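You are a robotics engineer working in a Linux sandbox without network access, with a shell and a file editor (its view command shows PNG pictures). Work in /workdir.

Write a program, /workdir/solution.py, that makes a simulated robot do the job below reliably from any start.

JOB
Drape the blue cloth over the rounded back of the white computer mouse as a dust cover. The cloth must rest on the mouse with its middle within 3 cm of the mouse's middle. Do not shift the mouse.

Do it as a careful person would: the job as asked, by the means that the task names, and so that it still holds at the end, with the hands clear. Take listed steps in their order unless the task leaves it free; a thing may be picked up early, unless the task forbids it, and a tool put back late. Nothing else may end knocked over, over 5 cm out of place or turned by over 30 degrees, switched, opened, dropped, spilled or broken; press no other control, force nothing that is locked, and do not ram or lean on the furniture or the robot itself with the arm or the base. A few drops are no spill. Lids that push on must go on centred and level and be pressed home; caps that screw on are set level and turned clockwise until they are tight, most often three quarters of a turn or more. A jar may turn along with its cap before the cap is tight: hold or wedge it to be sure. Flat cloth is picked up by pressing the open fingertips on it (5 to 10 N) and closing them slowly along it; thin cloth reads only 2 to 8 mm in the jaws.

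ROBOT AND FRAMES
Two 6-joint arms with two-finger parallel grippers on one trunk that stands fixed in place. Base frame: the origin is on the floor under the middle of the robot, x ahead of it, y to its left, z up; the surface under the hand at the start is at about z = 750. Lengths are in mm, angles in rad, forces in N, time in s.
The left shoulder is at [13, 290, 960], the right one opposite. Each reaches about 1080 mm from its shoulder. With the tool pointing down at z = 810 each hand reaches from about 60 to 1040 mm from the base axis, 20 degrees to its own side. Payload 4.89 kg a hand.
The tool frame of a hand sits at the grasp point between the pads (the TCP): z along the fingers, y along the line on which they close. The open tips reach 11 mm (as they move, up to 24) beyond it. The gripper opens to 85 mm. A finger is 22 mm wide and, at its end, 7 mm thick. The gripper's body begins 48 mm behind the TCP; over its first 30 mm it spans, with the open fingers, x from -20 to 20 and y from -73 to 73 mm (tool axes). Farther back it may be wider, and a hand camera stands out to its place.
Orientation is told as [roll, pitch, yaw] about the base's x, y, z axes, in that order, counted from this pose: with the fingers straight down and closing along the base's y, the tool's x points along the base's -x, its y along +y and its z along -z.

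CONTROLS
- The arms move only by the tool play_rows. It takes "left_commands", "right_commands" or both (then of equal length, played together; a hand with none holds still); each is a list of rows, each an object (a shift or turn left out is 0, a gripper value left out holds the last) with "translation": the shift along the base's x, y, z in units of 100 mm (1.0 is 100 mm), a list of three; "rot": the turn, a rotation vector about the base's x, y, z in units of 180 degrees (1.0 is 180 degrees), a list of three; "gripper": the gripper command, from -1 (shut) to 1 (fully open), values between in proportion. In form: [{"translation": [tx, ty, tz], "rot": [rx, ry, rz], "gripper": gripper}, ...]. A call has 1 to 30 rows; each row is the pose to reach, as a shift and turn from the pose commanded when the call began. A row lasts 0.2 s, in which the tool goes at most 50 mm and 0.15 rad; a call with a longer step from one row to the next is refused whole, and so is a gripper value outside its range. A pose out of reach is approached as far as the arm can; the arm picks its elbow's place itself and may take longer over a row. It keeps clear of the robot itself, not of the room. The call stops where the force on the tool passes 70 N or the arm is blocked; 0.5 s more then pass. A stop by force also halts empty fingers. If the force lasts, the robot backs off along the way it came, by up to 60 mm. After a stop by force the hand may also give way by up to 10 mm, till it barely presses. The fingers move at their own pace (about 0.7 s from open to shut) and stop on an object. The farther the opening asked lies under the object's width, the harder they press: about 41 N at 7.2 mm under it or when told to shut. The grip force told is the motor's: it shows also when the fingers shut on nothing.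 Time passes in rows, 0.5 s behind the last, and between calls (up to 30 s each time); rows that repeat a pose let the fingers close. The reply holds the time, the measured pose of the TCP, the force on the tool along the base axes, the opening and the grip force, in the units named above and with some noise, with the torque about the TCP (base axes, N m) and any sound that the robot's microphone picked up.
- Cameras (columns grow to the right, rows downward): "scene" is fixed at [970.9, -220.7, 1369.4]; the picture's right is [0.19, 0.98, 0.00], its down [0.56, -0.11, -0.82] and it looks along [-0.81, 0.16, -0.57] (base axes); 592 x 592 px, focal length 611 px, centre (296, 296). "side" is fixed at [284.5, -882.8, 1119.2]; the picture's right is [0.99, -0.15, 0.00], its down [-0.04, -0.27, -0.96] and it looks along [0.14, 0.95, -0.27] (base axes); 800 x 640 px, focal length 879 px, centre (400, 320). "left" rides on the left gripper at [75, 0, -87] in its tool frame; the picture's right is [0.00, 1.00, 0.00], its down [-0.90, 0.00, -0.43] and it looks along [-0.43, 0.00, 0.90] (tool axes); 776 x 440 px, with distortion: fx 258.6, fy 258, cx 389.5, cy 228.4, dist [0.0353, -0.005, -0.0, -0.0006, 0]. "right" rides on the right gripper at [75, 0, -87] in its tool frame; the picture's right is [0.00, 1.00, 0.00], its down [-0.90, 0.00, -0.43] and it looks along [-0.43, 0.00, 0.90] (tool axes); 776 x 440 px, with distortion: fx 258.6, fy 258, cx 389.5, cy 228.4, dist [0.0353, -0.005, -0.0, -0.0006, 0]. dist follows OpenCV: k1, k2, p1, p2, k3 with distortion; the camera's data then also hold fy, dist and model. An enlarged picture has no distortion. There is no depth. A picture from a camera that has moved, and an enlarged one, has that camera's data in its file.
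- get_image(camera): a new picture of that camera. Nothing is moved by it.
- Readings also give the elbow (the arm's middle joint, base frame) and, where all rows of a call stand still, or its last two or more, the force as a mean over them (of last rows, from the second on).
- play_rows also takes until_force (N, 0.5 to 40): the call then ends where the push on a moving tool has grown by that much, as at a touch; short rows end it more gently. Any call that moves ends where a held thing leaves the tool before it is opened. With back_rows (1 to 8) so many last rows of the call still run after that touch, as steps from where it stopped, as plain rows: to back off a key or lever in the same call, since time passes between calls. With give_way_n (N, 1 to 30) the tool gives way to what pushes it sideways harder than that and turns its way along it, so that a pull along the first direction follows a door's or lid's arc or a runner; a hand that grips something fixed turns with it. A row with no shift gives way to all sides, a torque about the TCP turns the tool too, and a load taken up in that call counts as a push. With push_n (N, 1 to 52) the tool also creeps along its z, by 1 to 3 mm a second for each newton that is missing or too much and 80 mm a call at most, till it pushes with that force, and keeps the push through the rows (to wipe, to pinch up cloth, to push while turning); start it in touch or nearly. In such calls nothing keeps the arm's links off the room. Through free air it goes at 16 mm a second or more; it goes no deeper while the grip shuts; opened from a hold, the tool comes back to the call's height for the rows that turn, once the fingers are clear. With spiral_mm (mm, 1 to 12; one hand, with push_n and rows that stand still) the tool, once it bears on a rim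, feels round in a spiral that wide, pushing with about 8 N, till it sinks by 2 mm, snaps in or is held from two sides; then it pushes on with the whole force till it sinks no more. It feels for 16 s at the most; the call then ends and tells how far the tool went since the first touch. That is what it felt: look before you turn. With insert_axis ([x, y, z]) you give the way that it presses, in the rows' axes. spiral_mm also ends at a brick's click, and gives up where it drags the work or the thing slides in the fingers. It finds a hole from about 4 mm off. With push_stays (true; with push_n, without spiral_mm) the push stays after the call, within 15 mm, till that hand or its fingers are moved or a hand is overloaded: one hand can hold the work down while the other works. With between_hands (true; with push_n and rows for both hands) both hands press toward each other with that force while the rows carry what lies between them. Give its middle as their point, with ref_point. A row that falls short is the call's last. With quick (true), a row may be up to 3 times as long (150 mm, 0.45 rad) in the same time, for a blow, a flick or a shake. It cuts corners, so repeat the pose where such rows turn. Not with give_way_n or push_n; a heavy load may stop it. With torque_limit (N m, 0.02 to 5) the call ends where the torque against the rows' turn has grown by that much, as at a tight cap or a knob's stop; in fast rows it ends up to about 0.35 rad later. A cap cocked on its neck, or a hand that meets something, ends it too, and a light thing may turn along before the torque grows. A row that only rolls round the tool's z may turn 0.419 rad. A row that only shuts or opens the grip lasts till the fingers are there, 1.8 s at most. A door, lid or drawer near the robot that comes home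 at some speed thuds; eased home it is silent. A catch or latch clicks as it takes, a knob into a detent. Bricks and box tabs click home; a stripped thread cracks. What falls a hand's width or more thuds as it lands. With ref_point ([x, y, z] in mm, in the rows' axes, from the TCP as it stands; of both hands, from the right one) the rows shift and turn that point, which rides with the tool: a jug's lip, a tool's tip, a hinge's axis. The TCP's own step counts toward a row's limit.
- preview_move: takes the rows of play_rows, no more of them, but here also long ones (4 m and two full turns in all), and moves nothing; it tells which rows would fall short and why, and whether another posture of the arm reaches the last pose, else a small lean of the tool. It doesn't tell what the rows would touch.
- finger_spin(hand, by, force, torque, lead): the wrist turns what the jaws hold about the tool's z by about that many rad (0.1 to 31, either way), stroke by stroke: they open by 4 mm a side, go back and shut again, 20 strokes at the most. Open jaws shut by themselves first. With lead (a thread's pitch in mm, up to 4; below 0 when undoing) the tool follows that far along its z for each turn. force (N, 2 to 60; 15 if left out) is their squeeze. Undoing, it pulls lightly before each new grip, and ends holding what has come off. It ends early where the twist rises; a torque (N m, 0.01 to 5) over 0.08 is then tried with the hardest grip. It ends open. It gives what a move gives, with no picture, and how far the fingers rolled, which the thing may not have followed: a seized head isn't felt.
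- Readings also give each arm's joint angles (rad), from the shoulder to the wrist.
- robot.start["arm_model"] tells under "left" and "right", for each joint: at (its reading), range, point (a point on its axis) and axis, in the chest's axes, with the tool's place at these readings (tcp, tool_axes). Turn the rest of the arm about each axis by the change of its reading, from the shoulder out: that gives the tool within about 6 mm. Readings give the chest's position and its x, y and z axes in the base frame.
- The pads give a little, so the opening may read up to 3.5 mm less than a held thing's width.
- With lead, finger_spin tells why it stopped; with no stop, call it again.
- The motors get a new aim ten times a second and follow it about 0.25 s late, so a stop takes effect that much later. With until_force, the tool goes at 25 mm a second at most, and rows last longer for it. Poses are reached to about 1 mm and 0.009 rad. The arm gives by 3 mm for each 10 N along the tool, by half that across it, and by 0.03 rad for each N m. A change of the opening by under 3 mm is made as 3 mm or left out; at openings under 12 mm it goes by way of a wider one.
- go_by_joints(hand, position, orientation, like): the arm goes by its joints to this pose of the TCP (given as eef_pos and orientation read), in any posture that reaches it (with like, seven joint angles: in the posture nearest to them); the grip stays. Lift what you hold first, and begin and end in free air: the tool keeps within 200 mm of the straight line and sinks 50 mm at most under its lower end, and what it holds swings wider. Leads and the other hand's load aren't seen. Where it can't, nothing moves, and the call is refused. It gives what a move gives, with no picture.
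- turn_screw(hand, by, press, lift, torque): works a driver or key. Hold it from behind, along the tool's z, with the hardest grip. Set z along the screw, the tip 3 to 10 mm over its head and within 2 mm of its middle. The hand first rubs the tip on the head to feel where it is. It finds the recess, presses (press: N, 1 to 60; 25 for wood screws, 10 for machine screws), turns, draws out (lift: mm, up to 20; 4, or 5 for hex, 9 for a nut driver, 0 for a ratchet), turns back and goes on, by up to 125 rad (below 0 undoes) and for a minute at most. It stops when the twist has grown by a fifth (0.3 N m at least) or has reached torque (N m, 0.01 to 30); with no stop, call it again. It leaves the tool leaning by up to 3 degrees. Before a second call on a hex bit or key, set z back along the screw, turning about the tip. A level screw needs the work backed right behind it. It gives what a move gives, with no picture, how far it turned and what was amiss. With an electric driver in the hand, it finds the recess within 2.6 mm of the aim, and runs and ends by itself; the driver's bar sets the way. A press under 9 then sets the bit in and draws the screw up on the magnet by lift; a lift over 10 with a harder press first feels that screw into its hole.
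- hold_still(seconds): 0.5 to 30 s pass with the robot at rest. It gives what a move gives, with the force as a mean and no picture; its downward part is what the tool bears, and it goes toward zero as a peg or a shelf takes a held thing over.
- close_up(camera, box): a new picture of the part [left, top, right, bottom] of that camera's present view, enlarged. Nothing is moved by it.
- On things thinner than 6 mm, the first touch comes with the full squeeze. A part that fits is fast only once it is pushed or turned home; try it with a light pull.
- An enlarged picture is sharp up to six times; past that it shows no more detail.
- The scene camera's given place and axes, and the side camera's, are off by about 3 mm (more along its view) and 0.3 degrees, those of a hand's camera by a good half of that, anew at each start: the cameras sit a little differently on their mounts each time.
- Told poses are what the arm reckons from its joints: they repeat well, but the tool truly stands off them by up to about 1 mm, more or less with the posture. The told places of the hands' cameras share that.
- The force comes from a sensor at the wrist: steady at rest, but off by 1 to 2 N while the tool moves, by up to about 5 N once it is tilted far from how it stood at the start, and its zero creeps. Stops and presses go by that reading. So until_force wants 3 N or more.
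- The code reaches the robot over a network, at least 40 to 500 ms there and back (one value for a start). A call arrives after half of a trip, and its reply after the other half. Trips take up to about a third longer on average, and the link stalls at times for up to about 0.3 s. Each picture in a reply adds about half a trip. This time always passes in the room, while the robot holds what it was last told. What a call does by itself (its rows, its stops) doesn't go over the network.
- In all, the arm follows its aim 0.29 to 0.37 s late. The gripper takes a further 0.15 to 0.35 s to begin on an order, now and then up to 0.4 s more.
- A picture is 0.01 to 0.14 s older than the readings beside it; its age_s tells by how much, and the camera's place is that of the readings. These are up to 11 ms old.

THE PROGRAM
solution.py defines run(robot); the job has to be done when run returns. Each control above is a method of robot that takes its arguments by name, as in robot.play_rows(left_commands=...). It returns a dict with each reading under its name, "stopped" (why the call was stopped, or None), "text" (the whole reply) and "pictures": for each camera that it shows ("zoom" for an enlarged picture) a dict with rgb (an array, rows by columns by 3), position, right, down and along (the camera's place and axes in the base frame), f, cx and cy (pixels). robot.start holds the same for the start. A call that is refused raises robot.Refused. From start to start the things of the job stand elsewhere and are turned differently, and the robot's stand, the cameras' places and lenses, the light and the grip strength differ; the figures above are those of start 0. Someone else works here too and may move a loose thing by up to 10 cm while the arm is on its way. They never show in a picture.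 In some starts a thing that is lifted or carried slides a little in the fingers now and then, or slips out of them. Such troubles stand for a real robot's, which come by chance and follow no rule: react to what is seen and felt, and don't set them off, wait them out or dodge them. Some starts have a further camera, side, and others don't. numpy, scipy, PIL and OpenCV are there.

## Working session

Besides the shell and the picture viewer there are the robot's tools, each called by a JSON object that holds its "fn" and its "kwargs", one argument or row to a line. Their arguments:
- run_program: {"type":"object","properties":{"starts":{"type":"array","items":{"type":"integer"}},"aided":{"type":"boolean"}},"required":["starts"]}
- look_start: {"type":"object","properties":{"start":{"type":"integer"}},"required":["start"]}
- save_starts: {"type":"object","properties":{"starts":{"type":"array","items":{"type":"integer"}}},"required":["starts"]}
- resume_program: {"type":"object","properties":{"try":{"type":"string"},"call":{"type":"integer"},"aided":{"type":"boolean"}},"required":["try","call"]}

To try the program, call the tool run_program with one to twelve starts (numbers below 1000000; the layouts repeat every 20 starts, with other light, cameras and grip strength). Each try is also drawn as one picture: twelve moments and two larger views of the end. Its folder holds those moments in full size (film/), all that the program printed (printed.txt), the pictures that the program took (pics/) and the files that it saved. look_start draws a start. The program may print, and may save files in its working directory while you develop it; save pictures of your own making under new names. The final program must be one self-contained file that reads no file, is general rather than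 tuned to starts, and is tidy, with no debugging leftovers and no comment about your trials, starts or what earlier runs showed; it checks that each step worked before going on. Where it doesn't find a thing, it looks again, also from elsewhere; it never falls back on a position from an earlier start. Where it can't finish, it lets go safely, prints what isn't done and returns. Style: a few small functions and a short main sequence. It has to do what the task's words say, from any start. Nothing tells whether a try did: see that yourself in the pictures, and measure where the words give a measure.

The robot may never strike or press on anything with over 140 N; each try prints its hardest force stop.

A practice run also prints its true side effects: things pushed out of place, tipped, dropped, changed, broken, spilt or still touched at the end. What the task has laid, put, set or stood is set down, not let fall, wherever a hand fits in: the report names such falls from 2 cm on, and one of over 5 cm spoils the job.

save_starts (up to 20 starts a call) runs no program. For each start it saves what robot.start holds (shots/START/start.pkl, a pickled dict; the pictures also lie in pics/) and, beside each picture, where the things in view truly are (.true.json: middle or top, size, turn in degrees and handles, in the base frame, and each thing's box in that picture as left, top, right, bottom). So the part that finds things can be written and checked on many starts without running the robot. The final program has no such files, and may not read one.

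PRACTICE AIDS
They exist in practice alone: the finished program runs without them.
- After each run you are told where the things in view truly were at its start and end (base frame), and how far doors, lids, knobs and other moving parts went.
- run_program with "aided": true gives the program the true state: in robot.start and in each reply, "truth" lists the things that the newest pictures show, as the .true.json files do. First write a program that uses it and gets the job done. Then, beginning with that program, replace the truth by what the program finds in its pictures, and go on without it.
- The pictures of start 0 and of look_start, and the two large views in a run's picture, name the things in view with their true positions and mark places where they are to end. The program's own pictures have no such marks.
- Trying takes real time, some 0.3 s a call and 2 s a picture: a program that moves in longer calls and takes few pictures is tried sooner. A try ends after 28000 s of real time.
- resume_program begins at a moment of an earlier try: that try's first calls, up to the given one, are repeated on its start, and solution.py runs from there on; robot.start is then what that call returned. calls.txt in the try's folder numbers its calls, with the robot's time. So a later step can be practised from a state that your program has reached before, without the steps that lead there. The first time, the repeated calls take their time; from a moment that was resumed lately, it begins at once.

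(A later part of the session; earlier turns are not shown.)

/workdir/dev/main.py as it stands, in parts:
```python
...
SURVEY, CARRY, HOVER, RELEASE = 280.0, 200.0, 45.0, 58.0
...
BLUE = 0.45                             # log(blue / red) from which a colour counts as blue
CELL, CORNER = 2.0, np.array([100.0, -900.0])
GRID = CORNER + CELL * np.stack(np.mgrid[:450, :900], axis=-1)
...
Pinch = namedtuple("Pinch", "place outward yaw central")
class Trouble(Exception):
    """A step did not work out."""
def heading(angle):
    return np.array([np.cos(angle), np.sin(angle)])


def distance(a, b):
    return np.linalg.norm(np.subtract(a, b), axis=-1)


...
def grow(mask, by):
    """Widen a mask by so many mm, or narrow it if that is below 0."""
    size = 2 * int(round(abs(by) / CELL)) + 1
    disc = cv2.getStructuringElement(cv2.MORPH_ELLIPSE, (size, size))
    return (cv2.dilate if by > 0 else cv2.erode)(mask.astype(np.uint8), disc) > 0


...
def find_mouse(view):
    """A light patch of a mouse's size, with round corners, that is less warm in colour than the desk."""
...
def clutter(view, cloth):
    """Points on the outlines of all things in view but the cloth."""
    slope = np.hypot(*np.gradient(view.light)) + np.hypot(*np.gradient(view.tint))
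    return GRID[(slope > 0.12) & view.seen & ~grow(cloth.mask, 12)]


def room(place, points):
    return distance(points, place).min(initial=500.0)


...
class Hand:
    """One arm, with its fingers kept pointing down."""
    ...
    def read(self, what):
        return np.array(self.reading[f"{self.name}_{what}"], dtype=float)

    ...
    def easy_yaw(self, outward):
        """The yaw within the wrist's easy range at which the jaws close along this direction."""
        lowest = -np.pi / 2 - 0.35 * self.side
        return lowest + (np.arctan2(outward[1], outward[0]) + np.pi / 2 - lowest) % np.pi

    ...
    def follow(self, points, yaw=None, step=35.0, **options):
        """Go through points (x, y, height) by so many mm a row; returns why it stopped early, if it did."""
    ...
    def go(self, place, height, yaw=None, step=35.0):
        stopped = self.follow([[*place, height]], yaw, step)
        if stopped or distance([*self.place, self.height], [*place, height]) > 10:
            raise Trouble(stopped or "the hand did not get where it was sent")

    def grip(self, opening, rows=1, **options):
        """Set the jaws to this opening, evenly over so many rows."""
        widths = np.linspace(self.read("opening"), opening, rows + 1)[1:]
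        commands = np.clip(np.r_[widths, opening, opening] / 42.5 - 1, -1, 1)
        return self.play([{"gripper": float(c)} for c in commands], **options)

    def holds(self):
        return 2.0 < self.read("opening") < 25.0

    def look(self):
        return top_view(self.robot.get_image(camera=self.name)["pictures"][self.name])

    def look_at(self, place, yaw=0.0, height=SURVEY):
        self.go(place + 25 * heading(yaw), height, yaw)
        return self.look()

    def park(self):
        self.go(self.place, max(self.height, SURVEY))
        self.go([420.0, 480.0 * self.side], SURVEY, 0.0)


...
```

View /workdir/dev/s.png

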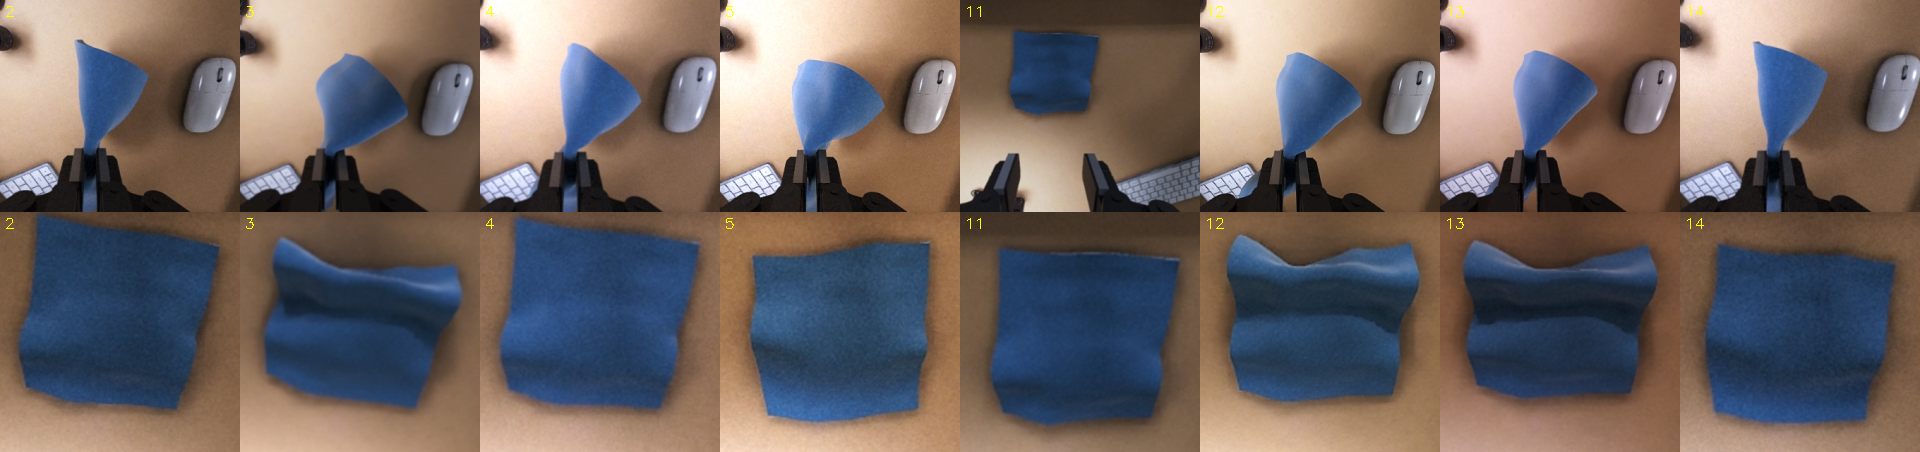

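```bash
cd /workdir; cat dev/main.py
```

```text
"""Drape the blue cloth over the white computer mouse.

The cloth is pinched into a fold along one edge, so that it hangs as a sheet.
It is then drawn across the mouse while the hand sinks, which spreads it out.
Lengths are in mm, angles in rad, heights are those of the TCP over the desk.
"""
from collections import namedtuple

import cv2
import numpy as np
from scipy.spatial.transform import Rotation

DESK = 750.0
SURVEY, CARRY, HOVER, RELEASE = 280.0, 200.0, 45.0, 58.0
PINCH_WIDTH, PINCH_INSET = 45.0, 32.0   # opening of the jaws; their middle from the hem
RUN_UP = 180.0                          # how far short of its goal the hanging cloth starts
MOUSE_SIZE = np.array([113.0, 60.0])
BLUE = 0.45                             # log(blue / red) from which a colour counts as blue
CELL, CORNER = 2.0, np.array([100.0, -900.0])
GRID = CORNER + CELL * np.stack(np.mgrid[:450, :900], axis=-1)

View = namedtuple("View", "tint light seen")
Blob = namedtuple("Blob", "mask outline middle area size angle whole")
Pinch = namedtuple("Pinch", "place outward yaw central")


class Trouble(Exception):
    """A step did not work out."""


def heading(angle):
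    return np.array([np.cos(angle), np.sin(angle)])


def distance(a, b):
    return np.linalg.norm(np.subtract(a, b), axis=-1)


# ---------------------------------------------------------------- seeing

def top_view(picture, height=8.0):
    """Map a hand camera's picture onto the level plane at this height over the desk."""
    rays = np.dstack([GRID, np.full(GRID.shape[:2], DESK + height)]) - picture["position"]
    depth = np.maximum(rays @ picture["along"], 1.0)
    x, y = rays @ picture["right"] / depth, rays @ picture["down"] / depth
    k1, k2, p1, p2, k3 = picture.get("dist", np.zeros(5))
    r2 = np.minimum(x * x + y * y, 4.0)
    gain = 1 + r2 * (k1 + r2 * (k2 + r2 * k3))
    u = picture["cx"] + picture["f"] * (x * gain + 2 * p1 * x * y + p2 * (r2 + 2 * x * x))
    v = picture["cy"] + picture.get("fy", picture["f"]) * (y * gain + 2 * p2 * x * y + p1 * (r2 + 2 * y * y))
    rgb = cv2.GaussianBlur(picture["rgb"].astype(np.float32), (0, 0), 0.8) + 8
    rgb = cv2.remap(rgb, u.astype(np.float32), v.astype(np.float32), cv2.INTER_LINEAR,
                    borderMode=cv2.BORDER_REPLICATE)
    seen = (u > 0) & (u < picture["rgb"].shape[1] - 1) & (v > 0) & (y < 0.07)   # the fingers hide the rest
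    return View(np.log(rgb[..., 2] / rgb[..., 0]), np.log(rgb.max(axis=2)), seen)


def grow(mask, by):
    """Widen a mask by so many mm, or narrow it if that is below 0."""
    size = 2 * int(round(abs(by) / CELL)) + 1
    disc = cv2.getStructuringElement(cv2.MORPH_ELLIPSE, (size, size))
    return (cv2.dilate if by > 0 else cv2.erode)(mask.astype(np.uint8), disc) > 0


def blobs(view, mask, least, most):
    """The patches of a mask with an area in this range; angle is that of the longer side."""
    mask = grow(grow(mask & view.seen, -6), 6).astype(np.uint8)
    for contour in cv2.findContours(mask, cv2.RETR_EXTERNAL, cv2.CHAIN_APPROX_NONE)[0]:
        if not least < cv2.contourArea(contour) * CELL ** 2 < most:
            continue
        filled = cv2.drawContours(np.zeros_like(mask), [contour], 0, 1, cv2.FILLED) > 0
        outline = GRID[contour[:, 0, 1], contour[:, 0, 0]]
        _, size, degrees = cv2.minAreaRect(outline.astype(np.float32))
        angle = np.radians(degrees) + (np.pi / 2 if size[0] < size[1] else 0.0)
        yield Blob(filled, outline, GRID[filled].mean(axis=0), filled.sum() * CELL ** 2,
                   np.sort(size)[::-1], angle, view.seen[grow(filled, 4)].all())


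def contrast(view, layer, blob):
    """By how much a layer of the view is higher in a blob than on the desk round it."""
    ring = grow(blob.mask, 20) & ~grow(blob.mask, 8) & view.seen & (view.tint < BLUE)
    return np.median(layer[blob.mask]) - np.median(layer[ring]) if ring.any() else 0.0


def find_cloth(view):
    """The largest patch of bright blue."""
    found = [b for b in blobs(view, view.tint > BLUE, 5000, 45000) if contrast(view, view.light, b) > -0.6]
    return max(found, key=lambda b: b.area, default=None)


def find_mouse(view):
    """A light patch of a mouse's size, with round corners, that is less warm in colour than the desk."""
    found = []
    for level in np.arange(-0.55, 0.3, 0.05):
        for b in blobs(view, (view.tint > level) & (view.tint < BLUE), 4500, 8500):
            rounded = 0.8 < b.area / np.prod(b.size + CELL) < 0.94
            if (b.whole and rounded and np.abs(b.size - MOUSE_SIZE).max() < 11
                    and contrast(view, view.tint, b) > 0.1 and contrast(view, view.light, b) > -0.4):
                found.append(b)
    return min(found, key=lambda b: distance(b.size, MOUSE_SIZE), default=None)


def clutter(view, cloth):
    """Points on the outlines of all things in view but the cloth."""
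    slope = np.hypot(*np.gradient(view.light)) + np.hypot(*np.gradient(view.tint))
    return GRID[(slope > 0.12) & view.seen & ~grow(cloth.mask, 12)]


def room(place, points):
    return distance(points, place).min(initial=500.0)


# ---------------------------------------------------------------- moving

class Hand:
    """One arm, with its fingers kept pointing down."""

    def __init__(self, robot, name):
        self.robot, self.name, self.reading = robot, name, robot.start
        self.side = 1 if name == "left" else -1

    def read(self, what):
        return np.array(self.reading[f"{self.name}_{what}"], dtype=float)

    @property
    def place(self):
        return self.read("eef_pos")[:2]

    @property
    def height(self):
        return self.read("eef_pos")[2] - DESK

    @property
    def yaw(self):
        return self.read("orientation")[2]

    def easy_yaw(self, outward):
        """The yaw within the wrist's easy range at which the jaws close along this direction."""
        lowest = -np.pi / 2 - 0.35 * self.side
        return lowest + (np.arctan2(outward[1], outward[0]) + np.pi / 2 - lowest) % np.pi

    def play(self, rows, **options):
        self.reading = self.robot.play_rows(**{f"{self.name}_commands": rows}, **options)
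        return self.reading["stopped"]

    def follow(self, points, yaw=None, step=35.0, **options):
        """Go through points (x, y, height) by so many mm a row; returns why it stopped early, if it did."""
        path = np.vstack([[*self.place, self.height], points])
        way = np.r_[0.0, np.cumsum(distance(path[1:], path[:-1]))]
        turn = 0.0 if yaw is None else yaw - self.yaw
        upright = Rotation.from_euler("z", self.yaw) * Rotation.from_euler("xyz", self.read("orientation")).inv()
        count = int(np.ceil(max(way[-1] / step, abs(turn) / 0.12, 1)))
        parts = np.linspace(0, 1, count + 1)
        places = np.array([np.interp(parts * way[-1], way, axis) for axis in path.T]).T
        turns = parts[:, None] * (upright.as_rotvec() + [0, 0, turn])
        for first in range(0, count, 24):
            rows = [{"translation": list((places[i] - places[first]) / 100),
                     "rot": list((turns[i] - turns[first]) / np.pi)}
                    for i in range(first + 1, min(first + 24, count) + 1)]
            if self.play(rows, **options):
                return self.reading["stopped"]
        return None

    def go(self, place, height, yaw=None, step=35.0):
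        stopped = self.follow([[*place, height]], yaw, step)
        if stopped or distance([*self.place, self.height], [*place, height]) > 10:
            raise Trouble(stopped or "the hand did not get where it was sent")

    def grip(self, opening, rows=1, **options):
        """Set the jaws to this opening, evenly over so many rows."""
        widths = np.linspace(self.read("opening"), opening, rows + 1)[1:]
        commands = np.clip(np.r_[widths, opening, opening] / 42.5 - 1, -1, 1)
        return self.play([{"gripper": float(c)} for c in commands], **options)

    def holds(self):
        return 2.0 < self.read("opening") < 25.0

    def look(self):
        return top_view(self.robot.get_image(camera=self.name)["pictures"][self.name])

    def look_at(self, place, yaw=0.0, height=SURVEY):
        self.go(place + 25 * heading(yaw), height, yaw)
        return self.look()

    def park(self):
        self.go(self.place, max(self.height, SURVEY))
        self.go([420.0, 480.0 * self.side], SURVEY, 0.0)


# ---------------------------------------------------------------- the steps

def search(hand, find, near):
    """Look over the desk, beginning at near, till the thing is seen whole from right above it."""
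    stations = [np.array([x, y]) for x in (330.0, 580.0) for y in (-380.0, -60.0, 260.0)]
    stations = [s * [1, -hand.side] for s in stations]
    for station in [near] + sorted(stations, key=lambda s: distance(s, near)):
        for _ in range(3):
            view = hand.look_at(station)
            found = find(view)
            if found is None:
                break
            if found.whole and distance(found.middle, station) < 130:
                return found, view
            station = found.middle
    return None, view


def lies_open(cloth):
    return cloth.size[1] > 0.9 * cloth.size[0] and cloth.area > 0.85 * np.prod(cloth.size) and cloth.area > 17000


def plan_pinch(hand, cloth, mouse, things):
    """Choose the hem to pinch: with room for the fingers, and lying like the mouse's long side."""
    across = heading(mouse.angle + np.pi / 2)
    keep_off = GRID[mouse.mask]
    best = None
    for quarter in range(4):
        outward = heading(cloth.angle + quarter * np.pi / 2)
        offsets = cloth.outline - cloth.middle
        in_line = np.abs(offsets @ [-outward[1], outward[0]]) < 12
        place = cloth.middle + ((offsets[in_line] @ outward).max() - PINCH_INSET) * outward
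        tips = [place + s * outward for s in (-26, 0, 26)]
        if min(room(tip, keep_off) for tip in tips) < 20:
            continue
        score = min(room(place, things), 110) + 20 * abs(outward @ across) - 10 * outward[0]
        if best is None or score > best[0]:
            best = score, Pinch(place, outward, hand.easy_yaw(outward), lies_open(cloth))
    if best is None:
        raise Trouble("no hem of the cloth lies free")
    return best[1]


def has_moved(view, cloth):
    """Whether the blue in view differs from the cloth as it was seen before."""
    blue, near = view.tint > BLUE, view.seen & grow(cloth.mask, 40)
    wrong = (blue & ~grow(cloth.mask, 8)) | (~blue & grow(cloth.mask, -8))
    return (wrong & near).sum() * CELL ** 2 > 300


def pick_up(hand, cloth, pinch):
    """Pinch a fold and lift the cloth till it hangs free."""
    hand.grip(PINCH_WIDTH)
    hand.go(pinch.place, CARRY, pinch.yaw)
    for height in (110.0, HOVER):
        hand.go(pinch.place, height)
        if has_moved(hand.look(), cloth):
            raise Trouble("the cloth has been moved")
    if not hand.follow([[*pinch.place, 10.0]], step=3, until_force=5):
        raise Trouble("the fingers did not meet the cloth")
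    if has_moved(hand.look(), cloth):
        raise Trouble("the cloth has been moved")
    hand.grip(0.0, rows=8, push_n=7)
    back = pinch.place - 45 * pinch.outward
    hand.follow([[*(pinch.place + back) / 2, 80.0], [*back, CARRY]], step=15)
    if not hand.holds():
        raise Trouble("the cloth did not come up")


def line_up(hand, mouse, lead):
    """Bring the hanging cloth beside the mouse, where it is now; returns it and the way across it."""
    for _ in range(5):
        across = heading(mouse.angle + np.pi / 2)
        yaw = hand.easy_yaw(across)
        forward = lead * heading(yaw + np.pi / 2)
        hand.go(mouse.middle - RUN_UP * forward, CARRY, yaw, step=25)
        seen = find_mouse(hand.look())
        if seen is None:
            raise Trouble("the mouse is not where it was")
        if distance(seen.middle, mouse.middle) < 15:
            return seen, forward
        mouse = seen
    raise Trouble("the mouse does not stay put")


def lay(hand, goal, forward, reach):
    """Draw the cloth out along forward, so that its middle (reach behind the fold) comes to lie on goal."""
    course = [(-90, 180), (-70, 150), (-30, 115), (0, 88), (reach - 19, RELEASE)]
    stopped = hand.follow([[*(goal + s * forward), height] for s, height in course], step=10)
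    if stopped or not hand.holds():
        raise Trouble(stopped or "the cloth slipped out")
    hand.grip(PINCH_WIDTH, rows=5)
    hand.go(hand.place, CARRY, step=20)


def covers(view, cloth, mouse):
    return (distance(cloth.middle, mouse.middle) < 20 and cloth.mask[mouse.mask].mean() > 0.95
            and find_mouse(view) is None)


def run(robot):
    hand, other = Hand(robot, "right"), Hand(robot, "left")
    other.park()
    hand.go(hand.place, SURVEY)
    mouse, _ = search(hand, find_mouse, np.array([380.0, 0.0]))
    near = mouse.middle
    for attempt in range(6):
        cloth, view = search(hand, find_cloth, near)
        mouse = find_mouse(view) or mouse
        near = cloth.middle
        print("cloth", cloth.middle.round(), cloth.area, cloth.size.round(), "mouse", mouse.middle.round(), mouse.size.round())
        if covers(view, cloth, mouse):
            print("done")
            return
        try:
            pinch = plan_pinch(hand, cloth, mouse, clutter(view, cloth))
            pick_up(hand, cloth, pinch)
            lead = np.sign(pinch.outward @ heading(pinch.yaw + np.pi / 2))
            mouse, forward = line_up(hand, mouse, lead)
            near = mouse.middle
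            lay(hand, mouse.middle, forward, distance(pinch.place, cloth.middle))
        except Trouble as trouble:
            print("trouble:", trouble)
            if hand.holds():
                hand.go(cloth.middle - 90 * pinch.outward, CARRY, pinch.yaw, step=25)
                lay(hand, cloth.middle, pinch.outward, 42)
            hand.go(hand.place, SURVEY)
            hand.grip(PINCH_WIDTH)
```

```bash
cd /workdir; cat dev/tail.py; echo ------; cat dev/var.py; echo ------; cat dev/ev.py; echo -----; cat dev/crop.py; echo -----; cat dev/sheet.py; echo ----; cat dev/tdet.py; ls runs; ls runs/009*; ls shots | head -30
```

```text
# ---- dev only
_run = run
class _Log:
    def __init__(s, r):
        s.r, s.start, s.Refused, s.f, s.last, s.n = r, r.start, r.Refused, open('log.txt', 'w'), {}, 0
    def __getattr__(s, name):
        def call(**k):
            L = getattr(s.r, name)(**k); s.n += 1
            h = 'left' if 'left_commands' in k else 'right'
            line = f"{s.n} {name[:4]} t{L.get('t')} {L.get(h+'_eef_pos')} yaw {L.get(h+'_orientation',[0]*3)[2]} Fz {L.get(h+'_contact_force',[0]*3)[2]} o {L.get(h+'_opening')} g {L.get(h+'_grasp_force')} {(L.get('stopped') or '')[:110]}"
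            t = L.get('truth') or []
            if isinstance(t, dict): t = t.get('things', [])
            for x in t:
                if x['name'] in ('microfibre cloth', 'computer mouse'):
                    v = (x['centre'], x.get('lies_open', x.get('yaw')))
                    if s.last.get(x['name']) != v: line += f" ** {x['name'][-5:]} {v}"
                    s.last[x['name']] = v
            print(line, file=s.f, flush=True)
            return L
        return call
def run(robot):
    _run(_Log(robot))
------

_lay = lay
def lay(hand, goal, forward, reach):
    course = VAR['course'](reach)
    stopped = hand.follow([[*(goal + s * forward), height] for s, height in course], step=10)
    hand.robot.get_image(camera='side')
    hand.grip(PINCH_WIDTH, rows=5)
    hand.go(hand.place, CARRY, step=20)
_run0 = run
def run(robot):
    global VAR, PINCH_WIDTH, PINCH_INSET
    sid = IDS[tuple(robot.start['left_eef_pos'])]
    A = lambda r: [(-170,165), (-115,125), (-65,102), (0,90), (r-8, 88), (r-19, 58)]
    B = lambda r: [(-170,165), (-115,125), (-65,102), (0,92), (r, 90), (r-20, 56)]
    C = lambda r: [(-170,165), (-115,125), (-65,100), (-20,80), (r-17, 62)]
    VAR = dict(course={11:A, 12:A, 13:B, 3:B, 5:C, 14:C, 2:A, 4:A}[sid])
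    if sid in (5, 14, 2, 4): PINCH_WIDTH, PINCH_INSET = 40., 25.
    _run0(robot)
------
import sys, glob, re
for d in sorted(glob.glob(f'runs/{sys.argv[1]}_start*'), key=lambda d:int(d.split('start')[1])):
    L=open(d+'/log.txt').read().splitlines()
    print('==',d, len(L))
    for i,l in enumerate(L):
        if ('mouse' in l and i) or ('stopped' in l and 'changed by' not in l) or (len(sys.argv)>2 and 'cloth' in l): print('  ',l[:260])
-----
# crop.py run idx,idx.. : centre crops of the hand pictures with these indices, one row per index
import sys, glob, cv2, numpy as np
rows=[]
ds=sorted(glob.glob(f'runs/{sys.argv[1]}_start*'), key=lambda d:int(d.split('start')[1]))
for i in map(int,sys.argv[2].split(',')):
    r=[]
    for d in ds:
        f=sorted(glob.glob(d+'/pics/*_right.png'))[i]; im=cv2.imread(f)
        im=cv2.resize(im[60:220,310:470],(240,240),interpolation=cv2.INTER_CUBIC) if i==-1 else cv2.resize(im[40:340,260:600],(240,212),interpolation=cv2.INTER_AREA)
        cv2.putText(im,d.split('start')[1],(4,16),0,.5,(0,255,255),1); r.append(im)
    rows.append(np.hstack(r))
cv2.imwrite('dev/s.png',np.vstack(rows))
-----
import sys, glob, cv2, numpy as np
out, cols, size = sys.argv[1], int(sys.argv[2]), int(sys.argv[3])
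ims=[]; H=int(size*float(__import__("os").environ.get("AR",.8)))
for f in sys.argv[4:]:
    im=cv2.imread(f); k=min(size/im.shape[1], H/im.shape[0]); im=cv2.resize(im,None,fx=k,fy=k,interpolation=cv2.INTER_AREA)
    b=np.zeros((H,size,3),np.uint8); im=im[:H,:size]; b[:im.shape[0],:im.shape[1]]=im
    cv2.putText(b,f.split('/')[1][4:]+' '+f.split('/')[-1][:-4],(4,16),0,.5,(0,255,255),1); ims.append(b)
while len(ims)%cols: ims.append(ims[0]*0)
cv2.imwrite(out,np.vstack([np.hstack(ims[j:j+cols]) for j in range(0,len(ims),cols)]))
----
import pickle, glob, sys, time, json
sys.path.insert(0,'dev')
from main import *
for f in sorted(glob.glob('runs/005*/views.pkl')):
    for i,(pic,c,m) in enumerate(pickle.load(open(f,'rb'))):
        t=time.time(); v=top_view(pic); C=find_cloth(v); v2=top_view(pic,12); M=find_mouse(v2); t=time.time()-t
        s=f'{f[9:16]} {i} {t:.1f}s '
        if C: s+=f'cloth {np.round(C.middle-c["centre"][:2],1) if c else C.middle} {C.area:.0f} {np.round(C.size)} {np.degrees(C.angle)%90:.1f} {C.whole} L{contrast(v,v.light,C):.2f} '
        if M: s+=f'| mouse {np.round(M.middle-m["centre"][:2],1) if m else M.middle} {np.round(M.size)} {np.degrees(M.angle)%180:.1f} fill {M.area/np.prod(M.size+2):.2f} T{contrast(v2,v2.tint,M):.2f} L{contrast(v2,v2.light,M):.2f}'
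        print(s, [(int(b.area), round(float(contrast(v,v.light,b)),2)) for b in blobs(v, v.tint>BLUE,2000,45000) if not C or b.area!=C.area])
002_start0
003_start0
003_start1
003_start2
003_start4
004_start0
004_start1
004_start2
004_start4
005_start10
005_start15
005_start19
005_start6
005_start8
006_start3
006_start5
006_start7
007_start3
008_start11
008_start12
008_start13
008_start14
008_start3
008_start5
008_start7
008_start9
009_start11
009_start12
009_start13
009_start14
009_start2
009_start3
009_start4
009_start5
runs/009_start11:
calls.txt
film
film.png
log.txt
pics
printed.txt
solution.py

runs/009_start12:
calls.txt
film
film.png
log.txt
pics
printed.txt
solution.py

runs/009_start13:
calls.txt
film
film.png
log.txt
pics
printed.txt
solution.py

runs/009_start14:
calls.txt
film
film.png
log.txt
pics
printed.txt
solution.py

runs/009_start2:
calls.txt
film
film.png
log.txt
pics
printed.txt
solution.py

runs/009_start3:
calls.txt
film
film.png
log.txt
pics
printed.txt
solution.py

runs/009_start4:
calls.txt
film
film.png
log.txt
pics
printed.txt
solution.py

runs/009_start5:
calls.txt
film
film.png
log.txt
pics
printed.txt
solution.py
0
1
10
11
12
13
14
15
16
17
18
19
2
3
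4
5
6
7
8
9
```

View /workdir/start0/pics/000_scene.png

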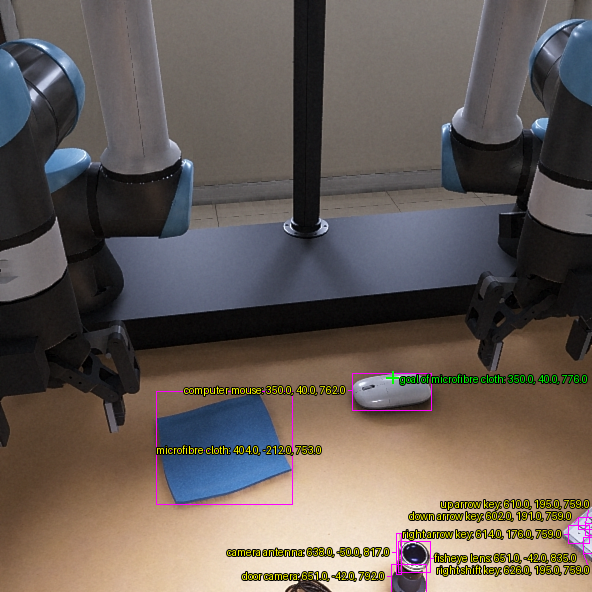

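View /workdir/runs/009_start5/film.png

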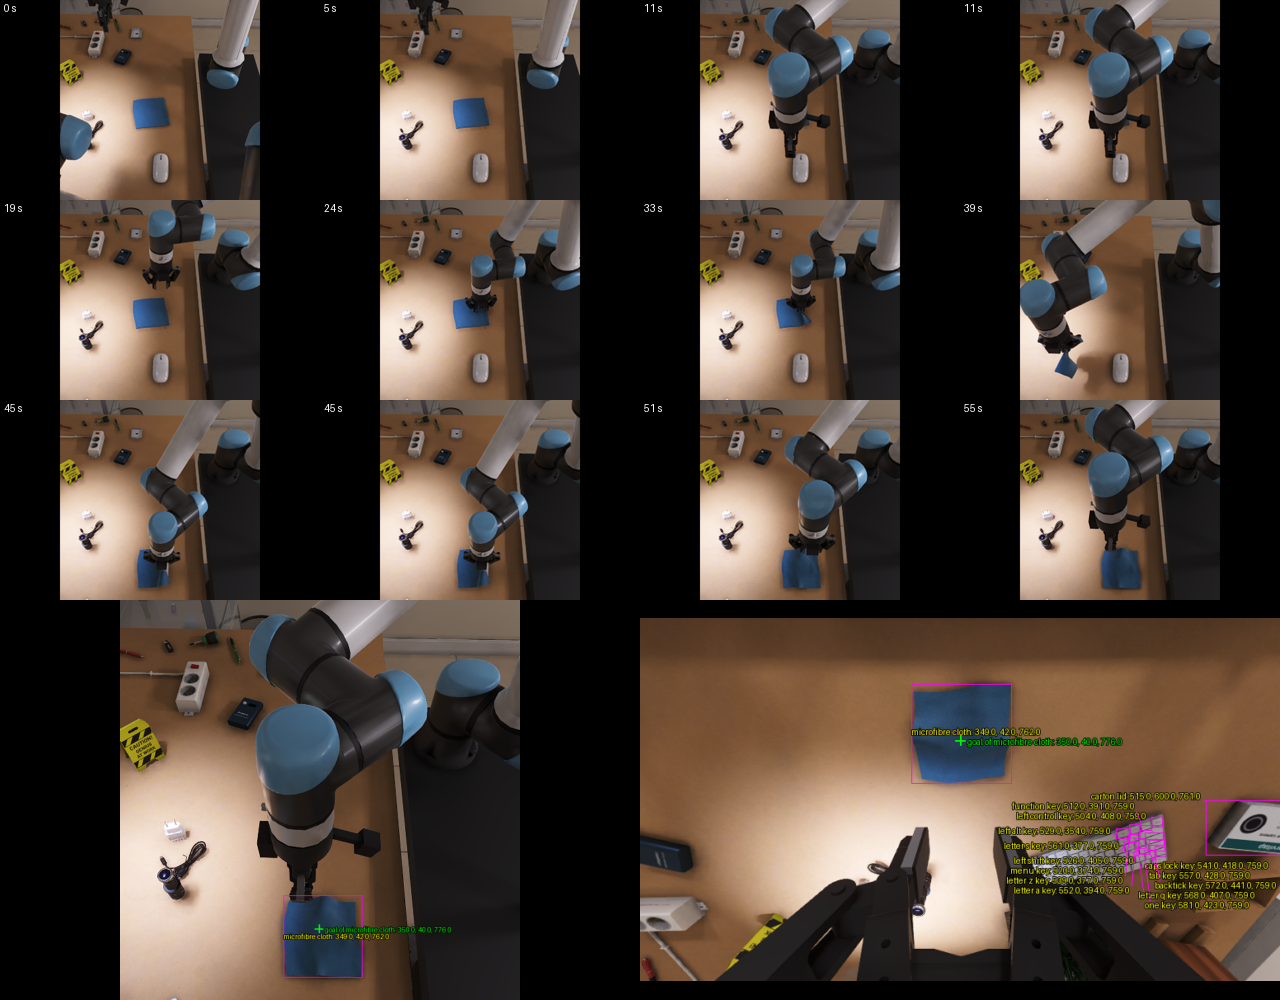

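```bash
cd /workdir; cat runs/009_start5/log.txt | cut -c1-220; cat runs/009_start5/printed.txt; ls runs/009_start5/pics; cat shots/0/pics/*scene.true.json 2>/dev/null | head -c 2500 || ls shots/0
```

```text
1 play t1.1 [640.5, 96.4, 1030.2] yaw 0.0 Fz -0.9 o 85.3 g 0.1  ** cloth ([404.0, -212.0, 753.0], 1.0) ** mouse ([350.0, 40.0, 762.0], -90.0)
2 play t4.4 [419.7, 479.7, 1029.3] yaw 0.0 Fz -0.1 o 85.3 g 0.1 
3 play t5.3 [581.0, -463.7, 1029.9] yaw -0.002 Fz 0.5 o 85.3 g 0.0 
4 play t9.1 [405.0, 0.1, 1030.2] yaw -0.002 Fz -0.3 o 85.3 g 0.0 
5 get_ tNone None yaw 0 Fz 0 o None g None 
6 play t10.5 [375.1, 40.4, 1029.2] yaw -0.002 Fz 0.1 o 85.3 g 0.0 
7 get_ tNone None yaw 0 Fz 0 o None g None 
8 play t13.1 [427.6, -208.5, 1030.8] yaw 0.009 Fz 0.0 o 85.3 g 0.0 
9 get_ tNone None yaw 0 Fz 0 o None g None 
10 play t15.3 [427.4, -208.6, 1030.7] yaw 0.009 Fz -0.1 o 39.9 g 0.1 
11 play t19.1 [355.9, -219.5, 950.4] yaw 1.73 Fz 0.0 o 39.9 g 0.0 
12 play t20.4 [355.5, -220.2, 860.0] yaw 1.73 Fz 0.3 o 39.9 g 0.1 
13 get_ tNone None yaw 0 Fz 0 o None g None 
14 play t21.8 [355.4, -220.2, 794.6] yaw 1.73 Fz 0.4 o 39.9 g 0.1 
15 get_ tNone None yaw 0 Fz 0 o None g None 
16 play t24.4 [355.5, -220.1, 776.1] yaw 1.73 Fz 3.0 o 39.9 g 0.1 stopped in row 9 (right hand): the force on the tool changed by as much as was asked; the commanded pose now l
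17 get_ tNone None yaw 0 Fz 0 o None g None 
18 play t33.0 [356.4, -219.9, 777.4] yaw 1.729 Fz 6.4 o 7.1 g 10.5  ** cloth ([392.0, -214.0, 755.0], 0.92)
19 play t36.1 [400.0, -213.1, 947.6] yaw 1.73 Fz -0.4 o 6.3 g 7.9  ** cloth ([402.0, -209.0, 880.0], 0.28)
20 play t39.2 [530.1, 40.5, 949.6] yaw 1.573 Fz -0.1 o 6.3 g 7.3  ** cloth ([530.0, 43.0, 882.0], 0.27)
21 get_ tNone None yaw 0 Fz 0 o None g None  ** cloth ([529.0, 43.0, 882.0], 0.28)
22 play t45.0 [346.4, 40.8, 821.8] yaw 1.574 Fz -0.5 o 6.3 g 7.9  ** cloth ([374.0, 43.0, 773.0], 0.79)
23 play t46.4 [318.5, 40.3, 812.4] yaw 1.574 Fz 0.1 o 6.3 g 7.8  ** cloth ([352.0, 42.0, 771.0], 0.83)
24 get_ tNone None yaw 0 Fz 0 o None g None  ** cloth ([351.0, 42.0, 771.0], 0.83)
25 play t48.9 [318.5, 40.2, 812.4] yaw 1.574 Fz 0.1 o 39.9 g 0.1  ** cloth ([349.0, 42.0, 762.0], 0.97)
26 play t51.0 [318.3, 40.3, 949.6] yaw 1.575 Fz -0.5 o 39.9 g 0.0 
27 play t54.5 [374.8, 41.1, 1029.5] yaw -0.003 Fz 0.0 o 39.9 g 0.0 
28 get_ tNone None yaw 0 Fz 0 o None g None 
cloth [ 404. -212.] 21288.0 [150. 150.] mouse [351.  40.] [114.  62.]
cloth [349.  42.] 19832.0 [150. 144.] mouse [350.  40.] [110.  60.]
done
000_left.json
000_left.png
000_right.json
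000_right.png
000_scene.json
000_scene.png
000_side.json
000_side.png
006_right.json
006_right.png
009_right.json
009_right.png
011_right.json
011_right.png
016_right.json
016_right.png
018_right.json
018_right.png
021_right.json
021_right.png
027_right.json
027_right.png
031_side.json
031_side.png
036_right.json
036_right.png
{"time_s": 0.0, "things": [{"name": "microfibre cloth", "centre": [404.0, -212.0, 753.0], "corners": [[487.0, -272.0, 756.0], [461.0, -127.0, 753.0], [316.0, -150.0, 757.0], [342.0, -295.0, 753.0]], "top_z": 757.0, "own_corners": [[316.0, -150.0, 757.0], [342.0, -295.0, 753.0], [487.0, -272.0, 756.0], [461.0, -127.0, 753.0]], "lies_open": 1.0, "box": [156, 391, 292, 504]}, {"name": "computer mouse", "centre": [350.0, 40.0, 762.0], "size": [113.0, 60.0, 24.0], "yaw": -90.0, "tilt": 0, "foot_top_z": [750.0, 774.0], "box": [352, 373, 431, 410]}, {"name": "fisheye lens", "centre": [651.0, -42.0, 835.0], "size": [30.0, 30.0, 15.0], "yaw": -90.0, "tilt": 0, "foot_top_z": [827.0, 842.0], "box": [398, 541, 430, 572]}, {"name": "focus ring", "centre": [651.0, -42.0, 824.0], "handles": [[651.0, -42.0, 824.0]], "moves": "turns", "axis": [0.0, 0.0, 1.0], "pivot": [651.0, -42.0, 824.0], "now": 60.0, "shut_open": [0.0, 120.0]}, {"name": "camera antenna", "centre": [638.0, -50.0, 817.0], "handles": [[638.0, -49.0, 811.0]], "moves": "turns", "axis": [0.47, -0.88, 0.0], "pivot": [639.0, -49.0, 788.0], "now": 1.3, "shut_open": [0.0, 90.0], "box": [396, 533, 401, 574]}, {"name": "right arrow key", "centre": [614.0, 176.0, 759.0], "handles": [[614.0, 176.0, 760.0]], "moves": "slides", "axis": [0.0, 0.0, -1.0], "now": -0.0, "shut_open": [0.0, 2.0], "box": [568, 525, 589, 543]}, {"name": "down arrow key", "centre": [602.0, 191.0, 759.0], "handles": [[602.0, 191.0, 760.0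]], "moves": "slides", "axis": [0.0, 0.0, -1.0], "now": -0.0, "shut_open": [0.0, 2.0], "box": [578, 517, 592, 529]}, {"name": "up arrow key", "centre": [610.0, 195.0, 759.0], "handles": [[610.0, 195.0, 760.0]], "moves": "slides", "axis": [0.0, 0.0, -1.0], "now": -0.0, "shut_open": [0.0, 2.0], "box": [585, 523, 592, 535]}, {"name": "left arrow key", "centre": [598.0, 210.0, 759.0], "handles": [[598.0, 210.0, 760.0]], "moves": "slides", "axis": [0.0, 0.0, -1.0], "now": -0.0, "shut_open": [0.0, 2.0]}, {"name": "right shift key", "centre": [626.0, 195.0, 759.0], "handles": [[626.0, 195.0, 760.0]], "moves": "slides", "axis": [0.0, 0.0, -1.0], "now": -0.0, "shut_open": [0.0, 2.0], "box": [583, 537, 592, 553]}, {"name": "door camera", "centre": [651.0, -42.0, 792.0], "size": [35.0, 35.0, 59.0], "yaw": -152.0, "tilt": 180, "foot_top_z": [763.0, 822.0], "box": [391, 564, 426, 592]}, {"name": "right control key", "centre": [590.0, 227.0, 759.0], "handles": [[590.0, 227.0, 760.0]], "moves": "slides", "axis": [0.0, 0.0, -1.0
```

```bash
cd /workdir; cp dev/main.py dev/main_v2.py
python - <<'E'
s=open('dev/main.py').read()
head=s[:s.index('# ---------------------------------------------------------------- the steps')]
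head=head.replace('''SURVEY, CARRY, HOVER, RELEASE = 280.0, 200.0, 45.0, 58.0
PINCH_WIDTH, PINCH_INSET = 45.0, 32.0   # opening of the jaws; their middle from the hem
RUN_UP = 180.0                          # how far short of its goal the hanging cloth starts
''','''SURVEY, CARRY, HOVER, RELEASE = 280.0, 200.0, 45.0, 62.0
PINCH_WIDTH, PINCH_INSET = 40.0, 25.0   # opening of the jaws; their middle from the hem
RUN_UP = 180.0                          # how far short of its goal the hanging cloth starts
TOLERANCE = 24.0                        # between the two middles: 30 less the error of sight
''')
head=head.replace('Pinch = namedtuple("Pinch", "place outward yaw central")','Pinch = namedtuple("Pinch", "place outward yaw reach central")')
head=head.replace('range(0, count, 24)','range(0, count, 30)').replace('min(first + 24, count)','min(first + 30, count)')
steps='''# ---------------------------------------------------------------- the steps

def search(hand, find, name, near):
    """Look over the desk, beginning at near, till the thing is seen whole from right above it."""
    stations = [np.array([x, -hand.side * y]) for x in (330.0, 580.0) for y in (-380.0, -60.0, 260.0)]
    for station in [near] + sorted(stations, key=lambda s: distance(s, near)):
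        for _ in range(3):
            view = hand.look_at(station)
            found = find(view)
            if found is None:
                break
            if found.whole and distance(found.middle, station) < 130:
                return found, view
            station = found.middle
    raise Trouble(f"the {name} is nowhere to be seen")


def lies_open(cloth):
    return cloth.size[1] > 0.88 * cloth.size[0] and cloth.area > 0.8 * np.prod(cloth.size) and cloth.area > 17000


def plan_pinch(hand, cloth, mouse, things, shun):
    """Choose where to pinch: the middle of a long hem if it can be, clear of the mouse and of other things."""
    across = heading(mouse.angle + np.pi / 2)
    offsets = cloth.outline - cloth.middle
    options = []
    for quarter, aside in product(range(4), (0, -45, 45)):
        outward, along = heading(cloth.angle + quarter * np.pi / 2), heading(cloth.angle + (quarter + 1) * np.pi / 2)
        in_line = np.abs(offsets @ along - aside) < 12
        if not in_line.any():
            continue
        reach = (offsets[in_line] @ outward).max() - PINCH_INSET
        place = cloth.middle + reach * outward + aside * along
        tips = [place + a * outward + b * along for a in (-27, 0, 27) for b in (-11, 11)]
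        if min(room(tip, GRID[mouse.mask]) for tip in tips) < 10:
            continue
        score = min(room(place, things), 80) - 2 * abs(aside)
        if lies_open(cloth):
            score += 20 * abs(outward @ across) - 10 * outward[0]
        else:
            score += 40 * (quarter % 2) - 30 * outward @ shun
        options.append((score, Pinch(place, outward, hand.easy_yaw(outward), reach, aside == 0)))
    if not options:
        raise Trouble("no hem of the cloth lies free")
    return max(options, key=lambda option: option[0])[1]


def has_moved(view, cloth):
    """Whether the blue in view differs from the cloth as it was seen before."""
    blue, near = view.tint > BLUE, view.seen & grow(cloth.mask, 40)
    wrong = (blue & ~grow(cloth.mask, 8)) | (~blue & grow(cloth.mask, -8))
    return (wrong & near).sum() * CELL ** 2 > 300


def pick_up(hand, cloth, pinch):
    """Pinch a fold and lift the cloth till it hangs free."""
    hand.go(pinch.place, CARRY, pinch.yaw)
    for height in (110.0, HOVER):
        hand.go(pinch.place, height)
        if has_moved(hand.look(), cloth):
            raise Trouble("the cloth has been moved")
    if not hand.follow([[*pinch.place, 10.0]], step=3, until_force=5):
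        raise Trouble("the fingers did not meet the cloth")
    if has_moved(hand.look(), cloth):
        raise Trouble("the cloth has been moved")
    hand.grip(0.0, rows=8, push_n=7)
    back = pinch.place - 45 * pinch.outward
    hand.follow([[*(pinch.place + back) / 2, 80.0], [*back, CARRY]], step=15)
    if not hand.holds():
        raise Trouble("the cloth did not come up")


def carry(hand, place, height, yaw):
    hand.go(place, height, yaw, step=25)
    if not hand.holds():
        raise Trouble("the cloth slipped out")


def line_up(hand, mouse, pinch):
    """Bring the hanging cloth beside the mouse, where it is now; returns it and the way across it."""
    lead = np.sign(pinch.outward @ heading(pinch.yaw + np.pi / 2))
    for _ in range(4):
        yaw = hand.easy_yaw(heading(mouse.angle + np.pi / 2))
        forward = lead * heading(yaw + np.pi / 2)
        start = mouse.middle - RUN_UP * forward
        for aside, height in ((0, CARRY), (130, SURVEY)):
            carry(hand, start + aside * heading(yaw), height, yaw)
            seen = find_mouse(hand.look())
            if seen:
                break
        else:
            raise Trouble("the mouse is not where it was")
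        if distance(seen.middle, mouse.middle) < 15:
            carry(hand, start, CARRY, yaw)
            return seen, forward
        mouse = seen
    raise Trouble("the mouse does not stay put")


def lay(hand, goal, forward, reach):
    """Draw the cloth out along forward, so that its middle (reach behind the fold) comes to lie on goal."""
    course = [(-170, 165), (-115, 125), (-65, 100), (-20, 80), (reach - 17, RELEASE)]
    stopped = hand.follow([[*(goal + s * forward), height] for s, height in course], step=10)
    if stopped or not hand.holds():
        raise Trouble(stopped or "the cloth slipped out")
    hand.grip(PINCH_WIDTH, rows=5)
    hand.go(hand.place, CARRY, step=20)


def let_go(hand, spot, pinch):
    """Spread the cloth on a free spot of the desk if it is still held, and raise the open hand."""
    if hand.holds():
        hand.go(hand.place, CARRY, step=20)
        hand.go(spot - RUN_UP * pinch.outward, CARRY, pinch.yaw, step=25)
    if hand.holds():
        lay(hand, spot, pinch.outward, pinch.reach)
    hand.go(hand.place, SURVEY)
    hand.grip(PINCH_WIDTH)


def covers(view, cloth, mouse):
    return (distance(cloth.middle, mouse.middle) < TOLERANCE and cloth.mask[mouse.mask].mean() > 0.9
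            and find_mouse(view) is None)


def drape(hand):
    mouse, _ = search(hand, find_mouse, "mouse", np.array([380.0, 0.0]))
    cloth, view = search(hand, find_cloth, "cloth", mouse.middle)
    spot, shun = cloth.middle, np.zeros(2)
    for attempt in range(7):
        mouse = find_mouse(view) or mouse
        pinch = plan_pinch(hand, cloth, mouse, clutter(view, cloth), shun)
        shun = pinch.outward
        try:
            pick_up(hand, cloth, pinch)
            if (pinch.central and lies_open(cloth)) or attempt > 3:
                mouse, forward = line_up(hand, mouse, pinch)
                lay(hand, mouse.middle, forward, pinch.reach)
        except Trouble as trouble:
            print(f"Looking again: {trouble}.")
        let_go(hand, spot, pinch)
        cloth, view = search(hand, find_cloth, "cloth", hand.place)
        if covers(view, cloth, mouse):
            return
    raise Trouble("it would not come to lie in the right place")


def run(robot):
    hand, other = Hand(robot, "right"), Hand(robot, "left")
    try:
        other.park()
        hand.go(hand.place, SURVEY)
        hand.grip(PINCH_WIDTH)
        drape(hand)
        print("Done: the cloth lies over the mouse.")
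    except (Trouble, robot.Refused) as trouble:
        print(f"Not done: the cloth is not draped over the mouse, as {trouble}.")
'''
head=head.replace('from collections import namedtuple\n','from collections import namedtuple\nfrom itertools import product\n')
open('dev/main.py','w').write(head+steps)
E
cat > dev/dbg.py <<'E'

# ---- dev prints
_search, _plan = search, plan_pinch
def search(hand, find, name, near):
    b, v = _search(hand, find, name, near)
    print(name, b.middle.round(), b.area, b.size.round(), round(float(np.degrees(b.angle))), 'open' if name=='cloth' and lies_open(b) else '')
    return b, v
def plan_pinch(*a):
    p = _plan(*a); print('  pinch', p.place.round(), p.outward.round(2), round(float(p.reach)), p.central); return p
E
cat > dev/mid.py <<'E'

def lay(hand, goal, forward, reach):
    course = [(-170, 165), (-140,143), (-115, 125), (-90,112), (-65, 100), (-20, 80), (reach - 17, RELEASE)]
    for s, height in course:
        hand.follow([[*(goal + s * forward), height]], step=10)
        if -150 < s < -50:
            m = find_mouse(hand.look()); print(' mid', s, m and (m.middle-goal).round())
    hand.grip(PINCH_WIDTH, rows=5)
    hand.go(hand.place, CARRY, step=20)
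E
cat dev/main.py dev/dbg.py dev/mid.py dev/tail.py > solution.py; python -c "import solution"
```

```text
(no output)
```

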